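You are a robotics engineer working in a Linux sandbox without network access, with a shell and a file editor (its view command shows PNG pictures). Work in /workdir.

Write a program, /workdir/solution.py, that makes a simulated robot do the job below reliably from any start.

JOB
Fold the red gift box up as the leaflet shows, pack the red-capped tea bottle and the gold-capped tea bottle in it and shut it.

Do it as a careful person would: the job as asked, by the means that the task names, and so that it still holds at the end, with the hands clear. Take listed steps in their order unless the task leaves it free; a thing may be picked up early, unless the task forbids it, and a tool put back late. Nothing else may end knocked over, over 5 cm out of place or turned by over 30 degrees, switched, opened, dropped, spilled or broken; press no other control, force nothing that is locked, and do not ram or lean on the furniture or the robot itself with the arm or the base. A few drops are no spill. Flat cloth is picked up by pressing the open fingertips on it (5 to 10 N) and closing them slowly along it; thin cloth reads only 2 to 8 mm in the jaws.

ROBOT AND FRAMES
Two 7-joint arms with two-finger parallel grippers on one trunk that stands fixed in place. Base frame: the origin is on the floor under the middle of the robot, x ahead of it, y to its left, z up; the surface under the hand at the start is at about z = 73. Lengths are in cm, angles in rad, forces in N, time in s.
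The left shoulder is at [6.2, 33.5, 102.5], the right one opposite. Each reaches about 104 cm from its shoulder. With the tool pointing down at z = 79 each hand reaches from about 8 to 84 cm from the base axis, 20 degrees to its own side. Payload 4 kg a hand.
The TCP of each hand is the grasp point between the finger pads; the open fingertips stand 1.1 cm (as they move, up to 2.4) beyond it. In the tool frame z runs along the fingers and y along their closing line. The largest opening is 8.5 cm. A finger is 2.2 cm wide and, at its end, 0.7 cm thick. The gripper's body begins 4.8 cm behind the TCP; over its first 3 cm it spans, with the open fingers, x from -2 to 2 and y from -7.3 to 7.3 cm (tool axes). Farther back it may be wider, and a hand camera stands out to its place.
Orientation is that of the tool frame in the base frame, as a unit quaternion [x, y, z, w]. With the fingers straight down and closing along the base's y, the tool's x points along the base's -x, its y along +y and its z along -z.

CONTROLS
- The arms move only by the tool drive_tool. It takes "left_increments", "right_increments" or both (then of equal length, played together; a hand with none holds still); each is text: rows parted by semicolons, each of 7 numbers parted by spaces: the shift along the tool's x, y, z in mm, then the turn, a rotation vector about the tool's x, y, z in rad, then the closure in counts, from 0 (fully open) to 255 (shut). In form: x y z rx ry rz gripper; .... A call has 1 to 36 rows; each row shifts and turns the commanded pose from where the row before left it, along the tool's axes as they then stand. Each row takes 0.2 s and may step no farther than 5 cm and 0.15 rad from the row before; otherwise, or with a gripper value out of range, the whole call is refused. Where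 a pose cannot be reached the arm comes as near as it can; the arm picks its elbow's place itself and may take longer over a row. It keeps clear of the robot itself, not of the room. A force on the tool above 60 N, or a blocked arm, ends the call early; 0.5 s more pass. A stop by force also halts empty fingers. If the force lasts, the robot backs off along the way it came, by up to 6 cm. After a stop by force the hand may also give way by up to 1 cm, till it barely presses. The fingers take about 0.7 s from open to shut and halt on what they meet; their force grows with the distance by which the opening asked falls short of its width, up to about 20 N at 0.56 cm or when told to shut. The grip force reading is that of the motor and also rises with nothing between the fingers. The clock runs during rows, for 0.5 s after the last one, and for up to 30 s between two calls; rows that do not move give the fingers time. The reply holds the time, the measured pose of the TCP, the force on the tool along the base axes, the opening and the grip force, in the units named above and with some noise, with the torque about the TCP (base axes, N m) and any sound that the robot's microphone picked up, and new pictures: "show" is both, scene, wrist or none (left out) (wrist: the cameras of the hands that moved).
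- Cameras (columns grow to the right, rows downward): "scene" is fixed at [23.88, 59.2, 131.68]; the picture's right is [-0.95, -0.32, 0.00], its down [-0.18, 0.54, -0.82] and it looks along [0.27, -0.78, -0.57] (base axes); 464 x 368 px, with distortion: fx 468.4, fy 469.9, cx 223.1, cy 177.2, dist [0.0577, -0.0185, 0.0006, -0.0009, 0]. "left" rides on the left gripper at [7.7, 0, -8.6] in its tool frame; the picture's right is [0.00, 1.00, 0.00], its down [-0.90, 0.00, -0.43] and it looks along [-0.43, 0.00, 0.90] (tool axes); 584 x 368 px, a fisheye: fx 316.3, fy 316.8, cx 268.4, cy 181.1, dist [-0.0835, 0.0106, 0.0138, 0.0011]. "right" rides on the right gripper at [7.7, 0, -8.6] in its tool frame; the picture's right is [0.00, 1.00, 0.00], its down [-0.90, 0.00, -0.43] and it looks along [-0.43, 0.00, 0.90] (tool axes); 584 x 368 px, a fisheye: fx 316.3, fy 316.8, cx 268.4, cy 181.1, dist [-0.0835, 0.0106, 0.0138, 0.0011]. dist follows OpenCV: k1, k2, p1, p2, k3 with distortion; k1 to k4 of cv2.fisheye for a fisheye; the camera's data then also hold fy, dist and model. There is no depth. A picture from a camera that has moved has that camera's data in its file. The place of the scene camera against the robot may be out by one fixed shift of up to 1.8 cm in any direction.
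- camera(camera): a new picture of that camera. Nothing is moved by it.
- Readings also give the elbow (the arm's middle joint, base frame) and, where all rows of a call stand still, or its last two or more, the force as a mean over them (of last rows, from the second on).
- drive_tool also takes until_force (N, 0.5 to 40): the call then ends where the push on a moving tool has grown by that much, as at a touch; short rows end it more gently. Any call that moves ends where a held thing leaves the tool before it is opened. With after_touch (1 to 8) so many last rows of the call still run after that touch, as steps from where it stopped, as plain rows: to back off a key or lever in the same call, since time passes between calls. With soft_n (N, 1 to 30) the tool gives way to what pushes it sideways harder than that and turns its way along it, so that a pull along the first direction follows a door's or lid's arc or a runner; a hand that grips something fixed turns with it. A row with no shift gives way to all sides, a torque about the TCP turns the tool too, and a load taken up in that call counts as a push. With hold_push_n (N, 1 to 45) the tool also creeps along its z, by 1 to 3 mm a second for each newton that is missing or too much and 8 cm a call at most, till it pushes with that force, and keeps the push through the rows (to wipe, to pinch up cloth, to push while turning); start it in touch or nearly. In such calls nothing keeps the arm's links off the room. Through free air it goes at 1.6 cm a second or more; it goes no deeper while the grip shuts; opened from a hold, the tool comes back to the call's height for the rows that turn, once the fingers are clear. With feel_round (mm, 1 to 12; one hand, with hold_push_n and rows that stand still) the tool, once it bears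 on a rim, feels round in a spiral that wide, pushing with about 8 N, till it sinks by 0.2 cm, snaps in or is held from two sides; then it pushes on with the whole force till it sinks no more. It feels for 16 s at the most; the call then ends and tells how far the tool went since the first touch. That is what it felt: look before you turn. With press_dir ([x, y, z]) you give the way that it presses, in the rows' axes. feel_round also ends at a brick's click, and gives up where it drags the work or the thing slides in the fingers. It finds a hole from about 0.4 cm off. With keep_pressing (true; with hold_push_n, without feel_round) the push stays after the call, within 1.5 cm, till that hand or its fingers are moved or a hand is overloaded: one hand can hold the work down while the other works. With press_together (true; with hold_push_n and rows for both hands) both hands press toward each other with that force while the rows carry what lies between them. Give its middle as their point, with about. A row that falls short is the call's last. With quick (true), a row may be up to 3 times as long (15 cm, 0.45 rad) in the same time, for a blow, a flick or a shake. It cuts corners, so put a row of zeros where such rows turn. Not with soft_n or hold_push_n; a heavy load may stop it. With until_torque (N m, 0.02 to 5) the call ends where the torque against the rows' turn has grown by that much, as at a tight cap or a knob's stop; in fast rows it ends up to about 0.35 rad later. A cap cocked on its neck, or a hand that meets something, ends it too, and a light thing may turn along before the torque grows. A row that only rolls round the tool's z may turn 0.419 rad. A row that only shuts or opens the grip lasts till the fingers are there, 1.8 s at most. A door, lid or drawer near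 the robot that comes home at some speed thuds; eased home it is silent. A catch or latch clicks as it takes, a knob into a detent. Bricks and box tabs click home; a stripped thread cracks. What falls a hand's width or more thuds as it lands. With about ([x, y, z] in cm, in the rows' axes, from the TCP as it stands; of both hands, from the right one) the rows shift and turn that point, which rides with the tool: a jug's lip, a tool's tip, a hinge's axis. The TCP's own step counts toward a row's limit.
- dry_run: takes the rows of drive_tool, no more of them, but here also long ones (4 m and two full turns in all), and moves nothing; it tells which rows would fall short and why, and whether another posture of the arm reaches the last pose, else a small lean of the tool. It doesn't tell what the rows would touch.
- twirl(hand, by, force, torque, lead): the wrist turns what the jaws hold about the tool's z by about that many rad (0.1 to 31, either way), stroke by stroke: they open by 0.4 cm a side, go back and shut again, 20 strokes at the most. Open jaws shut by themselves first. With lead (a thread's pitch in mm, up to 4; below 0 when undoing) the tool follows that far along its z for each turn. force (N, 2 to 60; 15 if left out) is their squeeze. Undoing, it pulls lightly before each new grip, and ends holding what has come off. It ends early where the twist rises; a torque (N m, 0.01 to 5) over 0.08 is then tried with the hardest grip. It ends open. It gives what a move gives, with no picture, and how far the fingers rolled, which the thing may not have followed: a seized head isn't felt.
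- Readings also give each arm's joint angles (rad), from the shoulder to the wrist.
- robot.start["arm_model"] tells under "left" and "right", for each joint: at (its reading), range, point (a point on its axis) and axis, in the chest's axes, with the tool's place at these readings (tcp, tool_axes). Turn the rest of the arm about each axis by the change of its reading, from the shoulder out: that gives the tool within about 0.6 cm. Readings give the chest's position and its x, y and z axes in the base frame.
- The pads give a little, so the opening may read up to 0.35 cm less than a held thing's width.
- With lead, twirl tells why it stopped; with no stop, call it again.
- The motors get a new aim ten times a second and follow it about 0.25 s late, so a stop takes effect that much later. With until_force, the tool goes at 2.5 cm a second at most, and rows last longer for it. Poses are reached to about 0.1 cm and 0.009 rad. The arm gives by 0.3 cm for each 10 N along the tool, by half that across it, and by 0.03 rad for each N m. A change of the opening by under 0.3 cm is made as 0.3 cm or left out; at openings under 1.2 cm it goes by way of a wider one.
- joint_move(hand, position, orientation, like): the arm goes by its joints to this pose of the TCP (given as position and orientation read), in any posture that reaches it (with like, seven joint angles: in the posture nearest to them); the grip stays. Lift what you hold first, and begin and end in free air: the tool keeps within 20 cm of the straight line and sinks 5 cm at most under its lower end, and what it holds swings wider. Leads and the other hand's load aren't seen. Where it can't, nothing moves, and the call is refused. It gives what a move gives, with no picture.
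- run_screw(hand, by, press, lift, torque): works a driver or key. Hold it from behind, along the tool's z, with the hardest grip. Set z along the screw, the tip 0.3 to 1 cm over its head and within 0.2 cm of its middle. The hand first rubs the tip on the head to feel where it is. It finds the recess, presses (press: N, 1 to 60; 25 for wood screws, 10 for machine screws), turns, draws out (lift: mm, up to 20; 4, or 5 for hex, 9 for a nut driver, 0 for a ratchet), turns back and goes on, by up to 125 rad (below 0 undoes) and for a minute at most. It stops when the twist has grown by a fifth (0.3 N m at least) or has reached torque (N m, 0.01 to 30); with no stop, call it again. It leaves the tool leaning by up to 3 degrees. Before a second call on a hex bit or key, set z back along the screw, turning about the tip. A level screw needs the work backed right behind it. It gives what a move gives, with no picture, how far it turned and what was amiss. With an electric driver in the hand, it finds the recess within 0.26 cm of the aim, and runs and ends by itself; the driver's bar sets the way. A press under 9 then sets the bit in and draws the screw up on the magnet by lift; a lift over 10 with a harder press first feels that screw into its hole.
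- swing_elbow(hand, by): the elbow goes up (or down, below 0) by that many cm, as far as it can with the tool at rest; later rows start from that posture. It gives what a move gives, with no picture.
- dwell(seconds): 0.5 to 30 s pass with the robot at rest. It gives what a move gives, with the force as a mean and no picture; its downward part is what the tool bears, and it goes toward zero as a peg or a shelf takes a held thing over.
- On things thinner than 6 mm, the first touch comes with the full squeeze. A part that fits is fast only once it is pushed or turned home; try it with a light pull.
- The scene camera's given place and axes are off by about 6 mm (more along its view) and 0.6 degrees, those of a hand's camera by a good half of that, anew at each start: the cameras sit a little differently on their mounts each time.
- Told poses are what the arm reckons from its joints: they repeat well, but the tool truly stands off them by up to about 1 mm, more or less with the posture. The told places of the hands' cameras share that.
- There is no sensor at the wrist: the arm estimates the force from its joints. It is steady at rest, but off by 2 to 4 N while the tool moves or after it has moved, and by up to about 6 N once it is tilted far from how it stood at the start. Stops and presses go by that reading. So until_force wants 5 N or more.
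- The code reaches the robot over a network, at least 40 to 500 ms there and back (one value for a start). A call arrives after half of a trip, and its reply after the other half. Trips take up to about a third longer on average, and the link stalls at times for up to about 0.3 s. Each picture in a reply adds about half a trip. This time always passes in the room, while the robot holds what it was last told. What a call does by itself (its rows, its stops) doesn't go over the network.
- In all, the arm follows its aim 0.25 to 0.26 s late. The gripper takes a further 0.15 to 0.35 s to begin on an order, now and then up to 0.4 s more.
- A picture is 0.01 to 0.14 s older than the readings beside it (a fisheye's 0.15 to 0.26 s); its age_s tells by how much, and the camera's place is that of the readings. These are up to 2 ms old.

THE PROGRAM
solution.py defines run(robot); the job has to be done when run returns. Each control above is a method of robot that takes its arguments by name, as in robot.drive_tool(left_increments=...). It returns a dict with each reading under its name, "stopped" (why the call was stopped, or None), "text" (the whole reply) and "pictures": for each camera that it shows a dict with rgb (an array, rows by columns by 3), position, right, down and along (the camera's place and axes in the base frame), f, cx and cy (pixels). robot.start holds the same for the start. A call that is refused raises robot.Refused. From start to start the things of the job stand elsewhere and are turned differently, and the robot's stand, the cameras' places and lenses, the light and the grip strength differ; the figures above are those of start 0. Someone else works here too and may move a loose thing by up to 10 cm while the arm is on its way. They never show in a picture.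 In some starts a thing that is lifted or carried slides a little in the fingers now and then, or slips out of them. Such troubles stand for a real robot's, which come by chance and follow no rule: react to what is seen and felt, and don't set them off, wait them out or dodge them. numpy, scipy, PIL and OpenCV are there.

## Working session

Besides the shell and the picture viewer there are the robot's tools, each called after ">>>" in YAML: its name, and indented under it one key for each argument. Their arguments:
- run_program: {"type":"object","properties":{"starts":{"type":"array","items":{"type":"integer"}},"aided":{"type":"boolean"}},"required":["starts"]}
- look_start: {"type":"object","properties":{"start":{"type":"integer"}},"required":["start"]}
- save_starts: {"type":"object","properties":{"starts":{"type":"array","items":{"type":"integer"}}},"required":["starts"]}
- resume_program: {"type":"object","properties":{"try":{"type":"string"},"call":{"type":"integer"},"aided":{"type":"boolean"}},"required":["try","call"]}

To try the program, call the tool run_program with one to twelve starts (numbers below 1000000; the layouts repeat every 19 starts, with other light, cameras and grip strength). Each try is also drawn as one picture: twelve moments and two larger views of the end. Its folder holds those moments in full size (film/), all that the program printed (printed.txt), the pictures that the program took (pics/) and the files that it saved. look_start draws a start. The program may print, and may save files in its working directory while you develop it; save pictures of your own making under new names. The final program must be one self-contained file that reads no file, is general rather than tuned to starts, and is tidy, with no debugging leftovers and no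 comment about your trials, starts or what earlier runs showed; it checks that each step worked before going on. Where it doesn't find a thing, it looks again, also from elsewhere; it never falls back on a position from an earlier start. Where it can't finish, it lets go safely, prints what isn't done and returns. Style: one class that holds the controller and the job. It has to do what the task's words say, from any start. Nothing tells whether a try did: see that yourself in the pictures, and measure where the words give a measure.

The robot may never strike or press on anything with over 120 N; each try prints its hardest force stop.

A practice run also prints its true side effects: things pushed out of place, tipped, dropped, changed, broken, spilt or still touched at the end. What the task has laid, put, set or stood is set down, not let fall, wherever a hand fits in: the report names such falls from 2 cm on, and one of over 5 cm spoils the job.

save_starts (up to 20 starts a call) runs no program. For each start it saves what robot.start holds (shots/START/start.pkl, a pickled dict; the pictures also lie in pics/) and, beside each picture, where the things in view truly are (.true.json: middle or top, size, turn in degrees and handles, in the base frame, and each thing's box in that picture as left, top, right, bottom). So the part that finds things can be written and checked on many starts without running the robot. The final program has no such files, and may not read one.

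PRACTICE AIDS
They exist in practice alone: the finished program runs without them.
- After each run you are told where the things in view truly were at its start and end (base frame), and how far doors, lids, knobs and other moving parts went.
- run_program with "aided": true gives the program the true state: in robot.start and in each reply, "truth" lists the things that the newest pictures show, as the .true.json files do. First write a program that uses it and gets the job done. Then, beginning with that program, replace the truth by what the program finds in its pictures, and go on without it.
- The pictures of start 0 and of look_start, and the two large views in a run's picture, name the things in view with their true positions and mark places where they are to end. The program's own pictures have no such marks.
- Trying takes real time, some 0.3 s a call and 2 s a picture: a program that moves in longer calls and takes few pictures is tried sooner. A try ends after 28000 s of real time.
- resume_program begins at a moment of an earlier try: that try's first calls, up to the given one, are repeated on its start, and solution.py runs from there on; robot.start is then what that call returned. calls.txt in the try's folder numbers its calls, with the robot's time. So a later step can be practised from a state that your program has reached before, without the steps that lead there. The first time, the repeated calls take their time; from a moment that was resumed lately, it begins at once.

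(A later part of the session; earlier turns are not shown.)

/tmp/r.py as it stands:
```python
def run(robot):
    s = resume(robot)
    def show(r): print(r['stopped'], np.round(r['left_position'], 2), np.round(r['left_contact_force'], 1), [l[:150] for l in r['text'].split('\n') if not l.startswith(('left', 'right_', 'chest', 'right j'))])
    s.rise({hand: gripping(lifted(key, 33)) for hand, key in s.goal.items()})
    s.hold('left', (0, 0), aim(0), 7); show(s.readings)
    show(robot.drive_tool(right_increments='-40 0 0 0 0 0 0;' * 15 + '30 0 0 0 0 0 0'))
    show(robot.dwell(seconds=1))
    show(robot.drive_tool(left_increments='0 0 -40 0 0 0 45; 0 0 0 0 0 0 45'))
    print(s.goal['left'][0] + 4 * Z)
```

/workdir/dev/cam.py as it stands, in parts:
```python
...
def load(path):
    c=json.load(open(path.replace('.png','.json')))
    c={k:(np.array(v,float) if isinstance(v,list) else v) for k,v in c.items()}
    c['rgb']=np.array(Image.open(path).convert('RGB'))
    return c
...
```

```bash
cd /workdir; cat src/d_fold.py
```

```text
    # ------------------------------------------------------------------ creasing the blank

    def hold(self, hand, spot, turn, opening):
        """Press the card onto the table with the fingertips; returns the keys that lift the hand off again."""
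        down = self.key([*spot, BOARD + depth(turn, -Z, opening)], turn, opening)
        self.move(hand, raised(down, 12), raised(down, 1.5), still=1)
        self.move(hand, raised(down, -1.6), step=.6, still=1)
        return raised(down, 2), raised(down, 14)

    def prise(self, hand, pivot, axis, edge, turn, top=55, preload=1.3):
        """Raise a flat flap by pushing on its free edge with the shut fingers and carrying it along its arc."""
        inward = np.cross(axis, Z)

        def at(angle, push, height=0.):
            return self.key(swing(pivot, axis, angle, [*edge, 0])[0] + inward * (push - 1.1) + Z * height, turn)

        first = np.degrees(.4 / ((pivot - [*edge, 0]) @ inward))
        self.move(hand, at(0, -1.3, 8), at(0, -1.3, 1), still=1)
        self.move(hand, at(0, -1.2, .3), at(0, -1, -.15), at(0, preload - .3, -.12), step=.5, still=2)
        self.move(hand, at(first, preload - .3), step=.3, still=2)      # a small lift first takes the edge off the table
        self.move(hand, at(first, -1), step=1, still=1)
        self.move(hand, at(0, -1, -.15), at(0, preload, -.12), step=.5, still=2)
        self.move(hand, *[at(angle, preload) for angle in np.linspace(0, top, 13)[1:]], step=.4, still=1)

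    def crease(self, hand, panel, edge, turn, top, preload=1.3, follow=0):
        """Prise a flap up and hold it folded over to the top angle, so that it springs back to about upright."""
        _, pivot, axis, _ = PANELS[panel]
        inward = np.cross(axis, Z)
        self.prise(hand, pivot, axis, edge, turn, preload=preload)

        def at(angle):
            leaning = rot(axis, -follow * np.clip((angle - 85) / 50, 0, 1)) @ turn
            return self.against(*folded(panel, [angle], [*edge, 0] + 1.4 * inward), leaning, .2)

        self.move(hand, *map(at, np.linspace(85, top, 7)), step=.7)
        self.wait(6)
        clear = self.key([*edge, 6] + inward, turn)
        self.move(hand, *map(at, np.linspace(top, 80, 5)[1:]), clear, raised(clear, 8), step=2)

    def front_hand(self):
        """The hand on the side where the front wall lies, unless that is too near to its shoulder."""
        hand = 'right' if np.cos(np.radians(self.place[2])) > 0 else 'left'
        edge = self.to_base([5 * SIDE[hand], -15, 0])[:2]
        return hand if np.linalg.norm(edge - SHOULDER[hand]) > 28 else OTHER[hand]

    def clearance(self):
        """Room to spare for a finger to stand on the table before the edge of the front wall."""
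        return self.to_base([5 * SIDE[self.front_hand()], -15.8, 0])[0] - max(self.near - .6, PLATFORM + .5)

    def drag_blank(self):
        """Press lightly on the blank and drag it ahead, away from the edge of the table."""
        hand, down = self.front_hand(), self.key([0, -3, BOARD], aim(0), 7)
        ahead = (down[0] + (1 - self.clearance()) * X, *down[1:])
        self.approach({hand: [raised(down, 16)]})
        self.move(hand, raised(down, 1.5), still=1)
        self.move(hand, raised(down, -.5), raised(down, -.5), raised(ahead, -.5), step=.5, still=2)
        self.move(hand, raised(ahead, 2), raised(ahead, 16))

    def fold_front_wall(self):
        hand = self.front_hand()
        side, holding = SIDE[hand], aim(0, lean(30, 0, -1))
        self.approach({OTHER[hand]: [self.key([0, 2, 20], holding, OPEN)],
                       hand: [self.key([11 * side, -16, 22], aim(0))]})
        off = self.hold(OTHER[hand], (0, 2), holding, OPEN)
        self.crease(hand, 'front wall', (5 * side, -13.35), aim(0), 136)
        self.move(hand, self.key([11 * side, -13, 20], aim(0)))
        self.move(OTHER[hand], *off)

    def slide_box(self, hand, target):
        """Pinch the raised front wall and slide the box to a place, clear of the platform and the leaflet's stand."""
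        side, start = SIDE[hand], self.place.copy()
        way = np.array([*(target - start)[:2], wrap(target[2] - start[2])])
        heading = min((90, -90), key=lambda heading: max(abs(wrap(yaw + 90 + heading - 35 * side))
                                                         for yaw in (start[2], target[2])))

        def at(height, opening, place):
            point = folded('front wall', [82], (5 * side, -6.7 - height, MID))[0]
            return self.key(point, aim(heading, lean(8, 0, 1)), opening, place=place)

        places = [start + share * way for share in np.linspace(0, 1, 13)[1:]]
        corners = np.vstack([folded_outline for folded_outline in self.outlines(self.folds).values()])
        for place in places[:-1]:
            ahead = corners @ rot(Z, place[2])[0]
            place[0] = max(min(place[0], self.far - 3 - ahead.max()), PLATFORM - ahead.min())
        self.approach({hand: [at(16, 4, start)]})
        self.move(hand, at(8, 4, start), at(3, 4, start), still=1)
        self.move(hand, at(3, 0, start))
        if not .05 < self.opening(hand) < 1:
            raise RuntimeError('the front wall is not between the fingers')
        self.move(hand, *[at(3, 0, place) for place in places], step=1.5, turn=.06, still=1)
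        self.place = places[-1]
        self.move(hand, at(3, 4, self.place))
        self.move(hand, at(16, 4, self.place))

    def crease_tuck(self):
        holding = aim(0, lean(30, 0, 1))
        self.approach({'left': [self.key([-12, 30, 14], aim(0))], 'right': [self.key([8, 8, 20], holding, OPEN)]})
        off = self.hold('right', (2.5, 18.3), holding, OPEN)
        self.crease('left', 'tuck', (-4, 32.5), aim(0), 144, follow=20)
        self.drive({'left': [self.key([-16, 26, 18], aim(0))], 'right': off})

    def crease_wing(self, hand):
        side = SIDE[hand]
        turn, holding = aim(-90 * side), aim(-90 * side, lean(25, side, 0))
        self.approach({hand: [self.key([17 * side, 21.5, 16], turn)],
                       OTHER[hand]: [self.key([-9 * side, 18, 16], holding, 7)]})
        off = self.hold(OTHER[hand], (-2 * side, 18.3), holding, 7)
        self.crease(hand, hand + ' wing', (14.1 * side, 21.5), turn, 158, preload=1.1, follow=20)
        self.move(OTHER[hand], *off)

    def fold_back_wall(self):
        """Lift the lid by its tuck until the back wall's crease gives, then push both over from behind."""
        holding, u = aim(0, lean(46, -1, -.25)), -2

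        def pinch(angle, opening, back=2.6):
            turn = rot(X, np.interp(angle, [0, 60], [np.clip(self.folds['tuck'] - 90, -7, 12), 45]))
            tip = folded('back wall', [angle], (u, 26.45, MID))[0] + back * turn[:, 2]
            return self.key(tip, turn @ aim(90), opening)

        def edge(angle):
            return self.key(folded('back wall', [angle], (u, 26.6, 0))[0] + [0, .8, -3], aim(0))

        def face(angle, radius):
            return self.against(*folded('back wall', [angle], (u, 6.7 + radius, 0)), aim(0))

        self.approach({'left': [raised(pinch(0, 4, 8), 4)], 'right': [self.key([18, -1, 18], holding)]})
        self.move('left', pinch(0, 4, 8), pinch(0, 4), still=1)
        self.move('left', pinch(0, 0))
        if not .05 < self.opening('left') < 1:
            raise RuntimeError('the tuck is not between the fingers')
        off = self.hold('right', (14, 0), holding, 0)
        self.move('left', *[pinch(angle, 0) for angle in (5, 10, 15, 20, 25, 32, 39, 46, 53, 60)], step=1.5, still=1)
        self.wait(3)
        self.move('left', *[pinch(angle, 0) for angle in (45, 35, 28)], step=2, still=1)
        self.move('left', pinch(28, 4))
        self.move('left', pinch(28, 4, 12))
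        self.move('left', *[self.key([u, v, z], aim(0)) for v, z in ((24, 22), (28, 18), (28, 2))])
        over = [face(105, 17), face(120, 15), face(130, 12), face(136, 9)]
        self.move('left', *map(edge, (15, 22, 30, 42, 55, 70, 85)), *over, step=1.5)
        self.wait(6)
        self.move('left', *over[2::-1], face(90, 17), edge(70), edge(62), step=2.5)
        self.drive({'left': [self.key([-22, 18, 24], aim(0))], 'right': [off[0], self.key([22, -1, 18], holding)]})

    def fold_ears(self, hand):
        side = SIDE[hand]
        holding = aim(-90 * side, lean(18, side, 0))
        self.approach({hand: [self.key([20 * side, 0, 22], aim(-60 * side, tilt(.3 * side, 0)))],
                       OTHER[hand]: [self.key([-9 * side, -1, 24], holding, 6)]})
        off = self.hold(OTHER[hand], (-3 * side, -.5), holding, 6)
        for wall, end in (('back', 1), ('front', -1)):
            def at(angle, gap=0., height=0.):
                point, normal = folded(f'{hand} {wall} ear', [angle, self.folds[wall + ' wall'] + 2],
                                       (14.1 * side, 9 * end, 0))
                heading, u, v = (np.interp(angle, [0, 90, 155], values)
                                 for values in ((0, 80, 90 + 10 * end), (.35, .65, .85), (.22, .05, -.22)))
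                return self.against(point + height * Z, normal, aim(-side * heading, tilt(side * u, end * v)), .1 - gap)

            if self.folds[f'{hand} {wall} ear'] < 72:
                self.move(hand, at(0, 5, 10), at(0, 4), at(0, 2), still=1)
                self.move(hand, *map(at, [*np.linspace(0, 90, 7), *np.linspace(90, 153, 6)[1:]]), step=.8)
                self.wait(6)
                self.move(hand, *map(at, (136, 119, 102, 85)), at(80, 2), at(80, 4, 9), step=2)
        self.move(OTHER[hand], *off)

    def raise_inner_wall(self, hand):
        side = SIDE[hand]
        turn, holding = aim(-90 * side), aim(90 * side, lean(3, side, 0))
        pivot, axis = np.array([16.6 * side, 0, MID]), -side * Y

        def at(angle):
            leaning = aim(-90 * side, lean(np.interp(angle, [40, 60, 90, 110], [0, 15, 35, 42]), -side, 0))
            return self.against(*swing(pivot, axis, angle, (22.1 * side, 0, 0)), leaning, .2)

        self.approach({hand: [self.key([27 * side, 0, 16], turn)],
                       OTHER[hand]: [self.key([-2 * side, -6, 24], aim(0), 7),
                                     self.key([10 * side, -2, 16], holding, 7)]})
        off = self.hold(OTHER[hand], (11.9 * side, 0), holding, 7)
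        self.prise(hand, pivot, axis, (23.55 * side, 0), turn, top=40)
        self.move(hand, *map(at, (60, 75, 90, 100, 112)), step=.7)
        self.wait(5)
        self.move(hand, at(90), at(60), self.key([26 * side, 0, 5], turn), self.key([28 * side, 0, 16], turn), step=2)
        self.move(OTHER[hand], *off, self.key([0, -6, 24], aim(0), 6))

    def raise_outer_wall(self, hand):
        """Crease the inner wall right over, so that it stays square, and prise the outer wall up by its far edge."""
        side, panel = SIDE[hand], hand + ' outer wall'
        turn, holding = aim(-90 * side), aim(-90 * side, lean(18, side, 0))

        def over(angle):
            pivot = np.array([16.6 * side, 0, MID + .35 * angle / 180])
            return self.against(*swing(pivot, -side * Y, angle, (21.8 * side, 0, 0)),
                                aim(-90 * side, lean(15, -side, 0)), .2)

        def edge(angle, push):
            return self.key(folded(panel, [angle], (16.85 * side, 0, 0))[0] + side * (1.1 - push) * X, turn)

        def face(angle):
            return self.key(folded(panel, [angle], (16.2 * side, 0, 0))[0] + side * .6 * X, turn)

        self.approach({hand: [self.key([28 * side, 0, 16], turn)],
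                       OTHER[hand]: [self.key([-9 * side, -2, 24], holding, 6)]})
        off = self.hold(OTHER[hand], (-3.5 * side, 0), holding, 5)
        self.move(hand, self.key([25 * side, 0, 4], turn), over(50), still=1)
        self.move(hand, *map(over, np.linspace(70, 170, 7)), step=.8)
        self.wait(6)
        self.move(hand, *map(over, (150, 125, 100, 85)), self.key([19.5 * side, 0, 3], turn), step=2)
        self.move(hand, edge(0, -1), edge(0, .9), step=.5, still=2)
        self.move(hand, *[edge(angle, 1) for angle in (8, 16, 24, 32, 42)], step=.4, still=1)
        self.move(hand, *map(face, (52, 60, 68, 74)), step=.5)
        self.wait(5)
        self.move(hand, face(60), edge(45, 0), self.key([21 * side, 0, 5], turn), self.key([25 * side, 0, 9], turn),
                  step=1.5)
        self.drive({OTHER[hand]: off, hand: [self.key([20 * side, -6, 20], aim(0))]})

    # ------------------------------------------------------------------ locking the ends

    def brace_walls(self):
        """Hold the back and front wall upright with the left hand on their ears; returns the keys that take it off."""
        opening, pushing = 6.3, aim(0, tilt(.5, -.25))
        clear = self.key([-18, -2, 20], aim(-90, lean(40, 1, 0)), opening)
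        waiting = self.key([6, -14, 16], pushing)

        def at(v, z, roll=10, u=-9.5):
            turn = rot(X, -roll) @ rot(Z, 5) @ aim(-90, lean(78, 1, 0))
            return self.key([u, v, z], turn, opening, (-1.1, -opening / 2, -2))

        def push(angle):
            return self.against(*folded('front wall', [angle], (-6, -12, 0)), pushing, .2)

        self.approach({'left': [clear], 'right': [waiting]})
        self.move('left', at(5, 11, u=-16), at(6, 8, u=-13), at(6, 7.9), still=1)
        self.move('left', at(6, 6.9), at(4.6, 6.6), at(3.25, 6.1), at(3.25, 5.6), step=.3, still=1)
        self.move('right', self.key([0, -14, 14], pushing), push(50), still=1)
        self.move('right', push(70), push(91), step=.5, still=1)
        self.move('left', at(3.25, 5.1, 0), turn=.04, still=2)
        self.move('right', push(60), waiting)
        self.folds.update({'front wall': 90, 'back wall': 90})
        return raised(self.goal['left'], 4.5), clear

    def fold_lid_back(self):
        """Crease the lid backwards, which takes its wings out of the way of the end walls."""
        def at(angle, gap=0.):
            turn = rot(Z, 22) @ aim(0, lean(np.interp(angle, [0, 95], [58, 15]), 0, 1))
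            return self.against(*folded('lid', [-angle, 90], (-1, 19.35, BOARD), Z), turn, .1 - gap)

        self.move('right', self.key([5, -5, 18], rot(Z, 22) @ aim(0, lean(30, 0, 1))), at(0, 6.5), at(0, 1.5), still=1)
        self.move('right', *map(at, np.linspace(0, 110, 11)), step=.8, until_force=18)
        self.wait(6)
        self.move('right', *map(at, np.linspace(100, 40, 5)), at(40, 5), self.key([14, -6, 20], aim(0, lean(20, 0, 1))),
                  step=2)

    def roll_wall(self, hand):
        """Take the outer and inner wall between the fingers and shut them round the ears."""
        side = SIDE[hand]

        def outer_finger(u, z, angle, opening, back):
            turn = rot(X, 38 * back) @ aim(0, lean(angle, -side, 0))
            return self.key([side * u, .5, z], turn, opening, (0, side * opening / 2, 0))

        def raising(wall, radius, angle, back):
            u, _, z = folded('right outer wall', [wall], (9.62 + radius, 0, 0))[0]
            return outer_finger(u, z, angle, OPEN, back)

        def rolling(bend, radius, z, back):
            top = np.interp(bend, [135, 180], [0, 75])
            point, normal = folded('right inner wall', [bend - top, top, 90], (17.02 + radius, 0, 0))
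            span = np.array([9.72 - point[0], (point[2] - z) / np.cos(np.radians(38 * back))])
            return outer_finger(9.72, z, np.degrees(np.arctan2(span[1], span[0])), np.linalg.norm(span), back)

        self.move(hand, outer_finger(26, 16, 30, OPEN, 0), outer_finger(26, 7, 45, OPEN, 0),
                  outer_finger(19, 3.6, 50, OPEN, 0), raising(45, 5.4, 50, 0), still=1)
        self.move(hand, raising(60, 5.2, 50, .15), raising(75, 5, 48, .3), raising(89, 4.6, 45, .5), step=.7, still=1)
        for stage in ((90, 4.8, 4.6, .7), (105, 4.8, 4.3, .8), (120, 4.6, 4, .9), (135, 4.4, 3.8, 1),
                      (150, 4.2, 3.6, 1), (170, 4, 3.2, 1)):
            self.move(hand, rolling(*stage), step=.5, turn=.08, still=2, until_force=30)
            if closure(self.opening(hand) - 1.2) < self.goal[hand][2] and self.opening(hand) > 4:
                raise RuntimeError('the inner wall is stuck between the fingers')
        self.astride(hand, 3, 0, step=.5)
        self.astride(hand, 2.2, 0)

    def astride(self, hand, z, opening, v=.5, step=.3, still=3):
        """Move with one finger on either side of the doubled end wall."""
        self.move(hand, self.key([9.28 * SIDE[hand], v, z], rot(X, 38) @ aim(0), opening), step=step, still=still)

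    def latch_wall(self, hand):
        """Pinch the doubled wall lightly and press on its top with the palm till both tabs click into their slots."""
        self.clicks = 0
        for opening in (.8, .9, .72, .8):
            self.astride(hand, 2, 1.8)
            self.astride(hand, 1.9, opening)
            for z in (1, .4, .1, -.15, -.35, -.55):
                self.astride(hand, z, opening)
                if self.clicks >= 2 or np.linalg.norm(self.force(hand)) > 50:
                    break
            self.wait(3)
            self.astride(hand, 2, opening, step=1, still=1)
            if self.clicks >= 2:
                break
        opening = 4 if self.clicks else OPEN
        self.astride(hand, 2.8, opening)
        self.astride(hand, 9, opening, v=-4, step=4, still=0)
        self.move(hand, self.key([20 * SIDE[hand], -4, 18], aim(0), opening))

    def lock_right_end(self):
        off = self.brace_walls()
        if self.folds['lid'] > -60:
            self.fold_lid_back()
        self.look('lid', hands=['right'])
        if self.folds['lid'] > -50:
            raise RuntimeError('the lid does not stay back')
        self.roll_wall('right')
        self.move('left', off[0], step=1.5)
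        self.latch_wall('right')
        self.move('left', off[1])

    def lock_left_end(self):
        down = self.key([9.3, 0, 7], aim(-90, lean(20, -1, 0)))
        self.approach({'right': [raised(down, 10)]})
        self.move('right', raised(down, 1.5), still=1)
        self.move('right', raised(down, -1), step=.6, still=1)
        self.roll_wall('left')
        self.latch_wall('left')
        self.move('right', raised(down, 2), raised(down, 12))

    # ------------------------------------------------------------------ the lid

    def on_lid(self, angle, gap=0.):
        """The right hand's key on the outside of the lid."""
        return self.against(*folded('lid', [angle, 90], (3.5, 24.7, 0)), aim(0, tilt(.25, 0)), -gap)

    def bring_lid_over(self):
        """Hook the lid's edge with the right hand and swing it over the box, which the left hand holds down."""
        def edge(angle, gap=0., back=0.):
            turn = aim(0, tilt(np.interp(angle, [-58, 30], [.5, .25]), np.interp(angle, [-58, -10], [-.2, 0])))
            tip = folded('lid', [angle, 90], (3.5, 26.45, 0))[0] + (.9 + gap) * Y + turn[:, 2] * (2.2 - back)
            return self.key(tip, turn)

        start = min(self.folds['lid'], 0)
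        down = self.key([-9.6, -4.5, 7], aim(90, lean(27, 1, 0)))
        self.approach({'right': [edge(start, 2.5, 10)], 'left': [raised(down, 10)]})
        self.drive({'right': [edge(start, 2)], 'left': [raised(down, 1.5)]}, still=1)
        self.move('left', raised(down, -1), step=.6, still=1)
        self.move('right', *map(edge, np.linspace(start, 0, 7)), *map(self.on_lid, (15, 30, 45)), step=1.5, still=1)
        self.move('left', raised(down, 1.5), self.key([-20, -9, 15], aim(90, lean(20, 1, .5))))
        self.move('right', self.on_lid(52), step=.8)
        self.wait(4)
        self.move('right', *map(self.on_lid, (35, 20, 5)), self.on_lid(5, 2), raised(self.on_lid(5, 2), 8), step=2)

    def shut_lid(self):
        """The right hand brings the lid down while the left steers the tuck inside the front wall."""
        def tuck(angle, gap=0.):
            return self.against(*folded('tuck', [angle, 54, 90], (-4.5, 31.4, 0)), guiding, -gap)

        def guide(v, z):
            return self.against(np.array([-4.5, v, z]), unit([0, -1, .2]), guiding)

        start, first, guiding = min(self.folds['lid'], 50), min(self.folds['tuck'], 95) - 5, aim(90, tilt(-.35, -.55))
        self.approach({'right': [raised(self.on_lid(start, 2), 7)],
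                       'left': [self.key([-18, -9, 15], aim(90, lean(20, 1, .5)))]})
        self.move('right', self.on_lid(start, 2), *map(self.on_lid, np.linspace(start, 56, 5)), step=1.5)
        self.move('left', tuck(first, 3.5), step=2, still=1)
        self.move('left', *map(tuck, np.linspace(first, 105, 6)), guide(-4.9, 9.6), step=.6, still=1)
        unloaded = self.force('right')[2]
        for angle, v, z in ((59, -4.7, 9.4), (62, -4.7, 9.1), (65, -4.8, 8.9), (68, -5.2, 8.8), (71, -5.6, 8.8)):
            self.drive({'right': [self.on_lid(angle)], 'left': [guide(v, z)]}, step=.4, still=1)
            if self.force('right')[2] > unloaded + 10:
                self.move('right', self.on_lid(45), step=1)
                self.move('left', guide(-12, 11), step=1.5)
                raise RuntimeError('the tuck stands on the front wall')
        self.move('left', guide(-9, 9.5), guide(-12, 16), self.key([-22, -10, 26], aim(45)))
        self.move('right', *map(self.on_lid, (76, 81, 85)), step=.4, still=2, until_force=18)
        if self.readings['stopped']:
            raise RuntimeError('something keeps the lid from going down')
        self.move('right', *map(self.on_lid, (88, 90, 92, 94)), step=.4, still=2, until_force=25)
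        self.wait(5)
        self.move('right', self.on_lid(90, 2), self.on_lid(90, 14), step=1)
```

```bash
cd /workdir; cat src/e_bottle.py src/f_job.py src/z_dev.py src/r.py; cat dev/mk.sh dev/cam.py dev/sum.py; ls dev; nproc; free -g
```

```text
    # ------------------------------------------------------------------ the bottles

    def pick(self, hand, name):
        """Grip a standing bottle by its cap from above; returns a function that gives keys for carrying it."""
        distance = np.linalg.norm(self.bottles[name] - SHOULDER[hand])
        turn = aim(-90, lean(np.clip(1.5 * (distance - 55), 0, 45), 1, 0))

        def over(spot, height, opening=0):
            return np.array([*spot[:2], TABLE + CAP_HEIGHT + .1 + height]) - .6 * turn[:, 2], turn, closure(opening)

        for _ in range(4):
            expected = self.bottles[name]
            self.move(hand, over(expected, 12, OPEN), still=1, show='wrist')
            self.find_bottle(name, self.views(), expected)
            if np.linalg.norm(self.bottles[name] - expected) < 1.5:
                break
        self.move(hand, over(self.bottles[name], 5, OPEN), over(self.bottles[name], 0, OPEN), still=1)
        self.move(hand, over(self.bottles[name], 0))
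        if abs(self.opening(hand) - CAP_WIDTH) > .5:
            self.move(hand, over(self.bottles[name], 0, OPEN))
            raise RuntimeError(f'the {name} cap is not between the fingers')
        return over

    def carry(self, hand, name, spots, heights, floor=0.):
        """Take a standing bottle through spots, low over what is there, and stand it at the last."""
        over = self.pick(hand, name)
        self.carrying = True
        try:
            self.move(hand, over(self.bottles[name], .8), *map(over, spots, heights), step=2.5, still=1)
            self.move(hand, over(spots[-1], floor), step=.4, still=1)
        finally:
            self.carrying = False
        self.bottles[name] = np.array(spots[-1][:2])
        self.move(hand, over(spots[-1], floor, 6))
        self.move(hand, over(spots[-1], 9, 6))

    def bottle_hand(self, name):
        return 'left' if self.bottles[name][1] > 0 else 'right'

    def park(self, name, spot):
        self.carry(self.bottle_hand(name), name, [spot], [.8])

    def stand_in_box(self, name, spot):
        hand = self.bottle_hand(name)
        beside, inside = self.to_base([15 * SIDE[hand], spot[1] - 1, 0]), self.to_base([*spot, 0])
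        self.carry(hand, name, [beside, beside, inside, inside], [.8, 8.6, 8.6, 1], BOARD)

    def lay_down(self, spot, v):
        """Tip a bottle that stands in the box over by its cap, till it lies along the box at v."""
        def at(angle, opening=CAP_WIDTH, back=0.):
            late = np.clip((angle - 45) / 45, 0, 1)
            cap = [np.interp(angle, [0, 50, 90], [spot[0], -6.2, BOTTLE_HEIGHT / 2 - CAP_HEIGHT]),
                   spot[1] + late * (v - spot[1]),
                   BOARD + np.interp(angle, [0, 10, 80, 90], [0, .4, .4, 0])
                   + CAP_HEIGHT * np.cos(np.radians(angle)) + BOTTLE_RADIUS * np.sin(np.radians(angle))]
            turn = rot(Y, -angle) @ rot(Z, -15 * np.sign(v) * late) @ np.column_stack([Z, Y, -X])
            return gripping(self.key(cap + turn[:, 2] * (1 - back), turn, CAP_WIDTH), opening)

        self.move('right', raised(at(0, 6, 8), 8), at(0, 6, 8), at(0, 6), still=1)
        self.move('right', at(0, 0))
        if abs(self.opening('right') - CAP_WIDTH) > .5:
            self.move('right', at(0, 6), at(0, 6), at(0, 6, 8))
            raise RuntimeError('the cap is not between the fingers')
        self.move('right', *[at(angle, 0) for angle in (*np.arange(7.5, 60, 7.5), *range(60, 80, 5), 80, 85, 90)],
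                  step=1.2, turn=.1, still=1)
        self.move('right', at(90, 4.6), still=2)
        self.move('right', at(90, 4.6, 5), at(90, 4.6, 14), step=2)

    # ------------------------------------------------------------------ the job

    def attempt(self, what, step, done, *panels):
        """Do a step and look, till it is seen to have worked."""
        for _ in range(4):
            if done():
                return
            try:
                step()
            except RuntimeError as trouble:
                print(f'While trying to {what}: {trouble}.')
                self.withdraw()
            self.look(*panels)
        if not done():
            raise RuntimeError(f'could not {what}')

    def fold(self, what, step, least):
        """Attempt a step that has to leave panels standing at least at these angles."""
        self.attempt(what, step, lambda: all(self.folds[panel] > angle for panel, angle in least.items()), *least)

    def shift(self, hand, x, y):
        target = np.array([x, y, -90.])
        self.attempt('slide the box into place', lambda: self.slide_box(hand(), target),
                     lambda: np.linalg.norm((self.place - target)[:2]) < 2 and abs(wrap(self.place[2] + 90)) < 4)

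    def clear_table(self):
        for name in self.bottles:
            spot = self.parking_spot(name)
            if np.linalg.norm(spot - self.bottles[name]) > 3:
                self.park(name, spot)
        self.look()

    def form_box(self):
        self.attempt('draw the blank onto the table', self.drag_blank, lambda: self.clearance() > 0)
        self.fold('fold the front wall up', self.fold_front_wall, {'front wall': 58})
        self.shift(self.front_hand, min(38, self.far - 40), 6)
        self.fold('crease the tuck', self.crease_tuck, {'tuck': 50})
        for hand in SIDE:
            self.fold(f'crease the {hand} wing', lambda: self.crease_wing(hand), {hand + ' wing': 75})
        self.fold('fold the back wall up', self.fold_back_wall, {'back wall': 55})
        self.shift(lambda: 'right', min(50, self.far - 20), 0)
        for hand in ('right', 'left'):
            self.fold(f'fold the {hand} ears in', lambda: self.fold_ears(hand),
                      {hand + ' back ear': 72, hand + ' front ear': 72})
        for hand, lock in (('right', self.lock_right_end), ('left', self.lock_left_end)):
            self.fold(f'raise the {hand} inner wall', lambda: self.raise_inner_wall(hand), {hand + ' inner wall': 40})
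            self.fold(f'raise the {hand} outer wall', lambda: self.raise_outer_wall(hand),
                      {hand + ' outer wall': 28, hand + ' inner wall': 75})
            self.fold(f'lock the {hand} end', lock, {hand + ' outer wall': 80})

    def pack(self):
        names = sorted(self.bottles, key=lambda name: self.bottles[name][1])
        for name, spot, v in zip(names, ((5, .5), (5, -3.2)), (3, -2.7)):
            self.stand_in_box(name, spot)
            self.look()
            self.lay_down(spot, v)
            self.look()

    def run(self):
        self.survey()
        self.clear_table()
        self.form_box()
        self.pack()
        self.fold('bring the lid over', self.bring_lid_over, {'lid': 0})
        self.fold('shut the lid', self.shut_lid, {'lid': 84})


def run(robot):
    GiftBoxPacker(robot).run()


import sys, pickle, traceback
np.set_printoptions(precision=2, suppress=True, linewidth=200)
SHORT = {'red gift box ': '', 'lid wing': 'wing', ' flap': ''}
ABBR = {'left ': 'L', 'right ': 'R', 'front ': 'f', 'back ': 'b', 'outer wall': 'out', 'inner wall': 'in', 'wall top': 'top'}
EDGES = {(31.9, -11.8): 20, (48.9, 3.2): 26, (46.3, 5.5): 29, (44.4, 3.2): 27.5, (49.6, -1.2): 29, (44.6, -0.3): 29, (38.4, -10.1): 25, (44.2, 6.6): 30.5, (40.4, 4.7): 25.5, (42.7, 0.8): 31, (50.4, 1.8): 33.5, (49.8, -4.0): 35, (41.5, 5.2): 25, (51.6, -1.8): 36, (49.0, 5.0): 27, (49.3, -1.0): 35, (40.5, -5.6): 24.5, (42.8, -6.0): 29, (43.7, 0.8): 29.5}
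def log(*a):
    with open('log.txt', 'a') as f: print(*a, file=f)
def abbr(n):
    for a, b in ABBR.items(): n = n.replace(a, b)
    return n
class Tap:
    """logs each call"""
    def __init__(s, robot): s.r = robot; s.start = robot.start; s.Refused = robot.Refused; s.n = 0; s.job = None; s.seen = {}; s.true = {}; s.take(robot.start)
    def take(s, r):
        for t in r.get('truth') or []:
            n = t['name']
            for a, b in SHORT.items(): n = n.replace(a, b)
            s.true[n] = t
    def changes(s):
        out = []
        for n, t in s.true.items():
            if 'now' in t and n in PANELS:
                if abs(t['now'] - s.seen.get(n, 0)) > 1.4: out.append('%s=%.0f' % (abbr(n), t['now'])); s.seen[n] = t['now']
            elif n == 'red gift box' or n.endswith('tea bottle'):
                x = np.array([*t['centre'], t['yaw'] / 5 if 'box' in n else 0, t['tilt'] / 5])
                if np.abs(x - s.seen.get(n, 0)).max() > .15:
                    out.append('%s@%.1f,%.1f,%s%s' % ('' if 'box' in n else n[:3], *t['centre'][:2], '%.0f' % t['yaw'] if 'box' in n else '%.1f' % t['centre'][2], ' t%.0f' % t['tilt'] if t['tilt'] > .5 else '')); s.seen[n] = x
        return ' '.join(sorted(out))
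    def call(s, name, **kw):
        where = [f for f in traceback.extract_stack()[:-2] if f.name not in ('play', 'drive', 'move', '<lambda>', 'astride', 'wait', 'note')][-1]
        try: r = getattr(s.r, name)(**kw)
        except s.r.Refused as e: log('   ! refused', name, e); raise
        s.n += 1; s.take(r); j = s.job; B = rot(Z, j.place[2]); parts = []
        for h in SIDE:
            if h + '_increments' in kw or kw.get('hand') == h:
                R = Rotation.from_quat(r[h + '_orientation']).as_matrix(); o = r[h + '_opening']
                tip = B.T @ (np.array(r[h + '_position']) + R[:, 2] * overhang(o) - j.to_base([0, 0, 0])); q = np.array(r[h + '_joint angles'])
                lim = np.array([3.05, 2.2, 3.05, 2.53, 3.05, 2.04, 3.05]) - np.abs(q)
                parts.append('%s(%.1f %.1f %.1f) F(%.0f %.0f %.0f)%s%s%s' % (h[0].upper(), *tip, *B.T @ r[h + '_contact_force'], ' o%.2f' % o if .1 < o < 8.3 else '', ' J%d=%.2f' % (lim.argmin() + 1, q[lim.argmin()]) if lim.min() < .2 else '', ' elb%.0f' % r[h + '_elbow'][2] if r[h + '_elbow'][2] < 100 else ''))
        log('[%d %.0fs] %s:%d' % (s.n, r.get('clock', 0), where.name, where.lineno), *parts, '|', s.changes())
        for l in r['text'].split('\n'):
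            if l.strip() and not l.startswith(('left_', 'right_', 'clock', 'chest', 'left joints allow', 'right joints allow', 'stops so far', 'hardest press')): log('   !', l[:250])
        return r
    def drive_tool(s, **kw): return s.call('drive_tool', **kw)
    def joint_move(s, **kw): return s.call('joint_move', **kw)
    def dwell(s, **kw): return s.call('dwell', **kw)
    def camera(s, **kw): return s.call('camera', **kw)
    def swing_elbow(s, **kw): return s.call('swing_elbow', **kw)
class Dev(GiftBoxPacker):
    def __init__(s, robot):
        super().__init__(Tap(robot)); s.robot.job = s; s.records = []; s.locked = set()
    def record(s, kind, **kw):
        s.records.append(dict(kind=kind, n=s.robot.n, hands=list(s.readings['pictures']), true=dict(s.robot.true), place=s.place.copy(), folds=dict(s.folds), **kw))
        with open('records.pkl', 'wb') as f: pickle.dump(s.records, f)
    def truth(s):
        T = s.robot.true; b = T['red gift box']
        return np.array([*b['centre'][:2], b['yaw']], float), {n: T[n]['now'] if n in T and 'now' in T[n] else s.folds[n] for n in PANELS}
    def locate(s, views, panels):
        s.record('look', panels=panels); s.place, s.folds = s.truth()
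    def check_unmoved(s, views):
        s.record('hover')
        if np.linalg.norm((s.truth()[0] - s.place)[:2]) > 1: raise RuntimeError('the box has moved')
    def map_table(s, views):
        s.record('table'); b = s.truth()[0]
        s.near = EDGES[min(EDGES, key=lambda p: np.linalg.norm(p - b[:2]))]; s.far = s.near + 49
        for n in ('red', 'gold'): s.find_bottle(n, views, None)
    def find_bottle(s, name, views, near):
        s.record('bottle', name=name); s.bottles[name] = np.array(s.robot.true[name + '-capped tea bottle']['centre'][:2])
    def parking_spot(s, name): return np.array([63., 45 * np.sign(s.bottles[name][1])])
def run(robot):
    job = Dev(robot)
    try: job.run()
    except RuntimeError as e: log('FAILED', e); print('FAILED', e)
    log('END', job.robot.changes())
def resume(robot, closed=()):
    s = Dev(robot)
    for c in ('scene', 'left', 'right'): s.robot.camera(camera=c)
    s.place, s.folds = s.truth(); s.far = 76; s.near = 27
    for h in SIDE:
        if s.goal[h][2] > 238 and s.opening(h) < .5: s.goal[h] = (*s.goal[h][:2], 255)
    return s
def state(s, tag, names, cams=('scene', 'right')):
    s.robot.true = {}
    for c in cams: s.robot.take(s.robot.r.camera(camera=c)); s.robot.n += 1
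    T = s.robot.true
    log('    >>', tag, ' '.join('%s=%.1f' % (abbr(n), T[n]['now']) for n in names if n in T))
#!/bin/bash
cd /workdir; cat src/[a-f]_*.py "$@" > solution.py; python3 -m py_compile solution.py && wc -l solution.py
import numpy as np, cv2, json, pickle
from PIL import Image
def load(path):
    c=json.load(open(path.replace('.png','.json')))
    c={k:(np.array(v,float) if isinstance(v,list) else v) for k,v in c.items()}
    c['rgb']=np.array(Image.open(path).convert('RGB'))
    return c
def project(c,P):
    P=np.asarray(P,float); d=P-c['position']
    x=d@c['right']; y=d@c['down']; z=d@c['along']
    k=c['dist']
    if c['model']=='fisheye':
        r=np.hypot(x,y); th=np.arctan2(r,z); t2=th*th
        td=th*(1+t2*(k[0]+t2*(k[1]+t2*(k[2]+t2*k[3]))))
        s=td/np.maximum(r,1e-9); u=x*s; v=y*s
    else:
        z=np.maximum(z,1e-3); a=x/z;b=y/z;r2=a*a+b*b; g=1+r2*(k[0]+r2*(k[1]+r2*k[4]))
        u=a*g+2*k[2]*a*b+k[3]*(r2+2*a*a); v=b*g+k[2]*(r2+2*b*b)+2*k[3]*a*b
    return np.stack([c['cx']+c['f']*u,c['cy']+c['fy']*v],-1)
def ray(c,uv):
    uv=np.asarray(uv,float).reshape(-1,1,2)
    K=np.array([[c['f'],0,c['cx']],[0,c['fy'],c['cy']],[0,0,1]])
    if c['model']=='fisheye': n=cv2.fisheye.undistortPoints(uv,K,np.array(c['dist'],float))
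    else: n=cv2.undistortPoints(uv,K,np.array(c['dist'],float))
    n=n.reshape(-1,2)
    d=n[:,:1]*c['right']+n[:,1:]*c['down']+c['along']
    return d/np.linalg.norm(d,axis=1,keepdims=True)
def onz(c,uv,z):
    d=ray(c,uv); t=(z-c['position'][2])/d[:,2]
    return c['position']+d*t[:,None]
def ortho(c,o,ex,ey,w,h,res):
    """image whose columns run along ex and rows along ey, centred on o"""
    a=(np.arange(int(w*res))+.5)/res-w/2; b=(np.arange(int(h*res))+.5)/res-h/2
    P=np.asarray(o,float)+a[None,:,None]*np.asarray(ex,float)+b[:,None,None]*np.asarray(ey,float)
    uv=project(c,P).astype(np.float32)
    return cv2.remap(c['rgb'],uv[...,0],uv[...,1],cv2.INTER_CUBIC)
import sys,glob,re,collections
for d in sorted(glob.glob('/workdir/runs/%s*'%sys.argv[1]),key=lambda d:int(d.split('start')[-1])):
    L=open(d+'/log.txt').read().split('\n'); st=collections.Counter(); last=None; st2={}
    for l in L:
        m=re.match(r'\[(\d+) (\d+)s\] (\w+):(\d+)',l)
        if m: st[m[3]]+=1; last=m
        for k,v in re.findall(r'(\w+)=(-?\d+)\b',l.split('|')[-1]): st2[k]=v
    short=[(L[i-1].split(']')[0][1:].split()[0],L[i-1].split('] ')[1].split()[0],re.sub(r' \(1 is at the shoulder\)| at its end|row \d+: ','',l.split('(',1)[1])[:60]) for i,l in enumerate(L) if 'out of reach' in l and '] ' in L[i-1]]
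    print(d.split('/')[-1],L[0][:14] if 'TUCK' in L[0]+L[1] else '',last[1],'calls',last[2]+'s','prise',st['prise']//6,'latch',st['latch_wall'],'lid',st2.get('lid'),'tuck',st2.get('tuck'),'tops',st2.get('Ltop'),st2.get('Rtop'),'short',len(short),short[:3])
    for l in open(d+'/printed.txt').read().split('\n')[:6]:
        if l: print('      ',l[:200])
cam.py
crease.py
e1.py
job.py
job_v1.py
kin.py
last.sh
lay.py
lib0.py
mk.sh
mont.py
post.py
r.py
sim.py
smoke.py
st_back.pkl
sub.py
sum.py
t1.py
t2.py
t3.py
2
               total        used        free      shared  buff/cache   available
Mem:               3           0           3           0           0           3
Swap:              0           0           0
```

```bash
cd /workdir; ls runs | tail -30; d=runs/058_start0; ls $d; ls $d/pics | head -20; ls $d/pics | wc -l; head -30 $d/calls.txt | cut -c1-150; python3 - <<'E'
import pickle
R=pickle.load(open('/workdir/runs/058_start0/records.pkl','rb'))
for r in R: print(r['kind'],r['n'],r['hands'],r.get('panels'),r.get('name'))
print(R[3]['true'].keys())
print(R[3]['true']['red-capped tea bottle'])
E
cat $d/pics/$(ls $d/pics | grep json | head -1)
```

```text
051_start14
052_start14
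053_start5
054_start0
055_start0
055_start1
055_start10
055_start11
055_start2
055_start3
055_start4
055_start5
055_start6
055_start7
055_start8
055_start9
056_start0
057_start0
058_start0
058_start1
058_start12
058_start13
058_start15
058_start16
058_start17
058_start18
058_start3
058_start4
058_start6
058_start7
calls.txt
film
film.png
log.txt
pics
printed.txt
records.pkl
solution.py
000_left.json
000_left.png
000_right.json
000_right.png
000_scene.json
000_scene.png
006_left.json
006_left.png
006_right.json
006_right.png
007_left.json
007_left.png
007_right.json
007_right.png
008_left.json
008_left.png
008_right.json
008_right.png
010_left.json
010_left.png
188
1 1.0 s drive_tool
2 8.0 s joint_move
3 16.7 s joint_move
4 17.8 s drive_tool
5 19.9 s drive_tool
6 24.1 s drive_tool
7 28.4 s drive_tool
8 30.7 s drive_tool
9 32.5 s drive_tool
10 34.8 s drive_tool
11 38.5 s drive_tool
12 39.8 s drive_tool
13 41.0 s drive_tool
14 42.3 s drive_tool
15 44.2 s drive_tool
16 46.0 s drive_tool
17 47.7 s drive_tool
18 49.7 s drive_tool
19 51.0 s drive_tool
20 52.4 s drive_tool
21 53.7 s drive_tool
22 57.4 s drive_tool
23 58.4 s joint_move
24 64.0 s joint_move
25 65.0 s drive_tool
26 67.7 s drive_tool
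27 69.5 s drive_tool
28 73.4 s drive_tool
29 75.8 s drive_tool
30 78.3 s drive_tool
look 4 ['right', 'left'] () None
look 5 ['right', 'left'] () None
look 6 ['right', 'left'] () None
table 7 ['right', 'left'] None None
bottle 7 ['right', 'left'] None red
bottle 7 ['right', 'left'] None gold
bottle 8 ['left'] None red
bottle 15 ['right'] None gold
look 25 ['right', 'left'] () None
hover 26 ['left'] None None
look 33 ['right', 'left'] () None
hover 34 ['right', 'left'] None None
look 51 ['right', 'left'] ('front wall',) None
hover 52 ['left'] None None
look 61 ['right', 'left'] () None
hover 62 ['right', 'left'] None None
look 78 ['right', 'left'] ('tuck',) None
hover 79 ['right', 'left'] None None
look 96 ['right', 'left'] ('left wing',) None
hover 97 ['right', 'left'] None None
look 114 ['right', 'left'] ('right wing',) None
hover 115 ['right', 'left'] None None
look 133 ['right', 'left'] ('back wall',) None
hover 134 ['right'] None None
look 143 ['right', 'left'] () None
hover 144 ['right', 'left'] None None
look 160 ['right', 'left'] ('right back ear', 'right front ear') None
hover 161 ['right', 'left'] None None
look 177 ['right', 'left'] ('left back ear', 'left front ear') None
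hover 178 ['right', 'left'] None None
look 195 ['right', 'left'] ('right inner wall',) None
hover 196 ['right', 'left'] None None
look 213 ['right', 'left'] ('right outer wall', 'right inner wall') None
hover 214 ['right', 'left'] None None
look 227 ['right'] ('lid',) None
look 255 ['right', 'left'] ('right outer wall',) None
hover 256 ['right', 'left'] None None
look 273 ['right', 'left'] ('left inner wall',) None
hover 274 ['right', 'left'] None None
look 291 ['right', 'left'] ('left outer wall', 'left inner wall') None
hover 292 ['right'] None None
look 318 ['right', 'left'] ('left outer wall',) None
bottle 319 ['right'] None gold
look 329 ['right', 'left'] () None
look 338 ['right', 'left'] () None
bottle 339 ['left'] None red
look 349 ['right', 'left'] () None
look 358 ['right', 'left'] () None
hover 359 ['right', 'left'] None None
look 367 ['right', 'left'] ('lid',) None
hover 368 ['right', 'left'] None None
look 385 ['right', 'left'] ('lid',) None
dict_keys(['red gift box', 'red-capped tea bottle', 'inside', 'gold-capped tea bottle', 'gold bottle cap', 'red bottle cap', 'left back ear', 'right wing', 'right back ear', 'left wing', 'right inner wall', 'left inner wall', 'left wall top', 'left outer wall', 'right wall top', 'right outer wall', 'back wall', 'lid', 'tuck', 'left front ear', 'right front ear', 'ice tube', 'red tasting sign', 'ice tube cap'])
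{'name': 'red-capped tea bottle', 'centre': [47.5, 17.4, 80.3], 'size': [5.8, 5.6, 14.6], 'yaw': -165.0, 'tilt': 0, 'foot_top_z': [73.0, 87.6]}
{"position": [37.55, 7.57, 113.11], "right": [0.0007, 1.0, 0.0025], "down": [0.9025, -0.0017, 0.4308], "along": [0.4308, 0.0019, -0.9025], "f": 316.3, "cx": 268.4, "cy": 181.1, "fy": 316.8, "dist": [-0.0835, 0.0106, 0.0138, 0.0011], "model": "fisheye", "age_s": 0.201}
```

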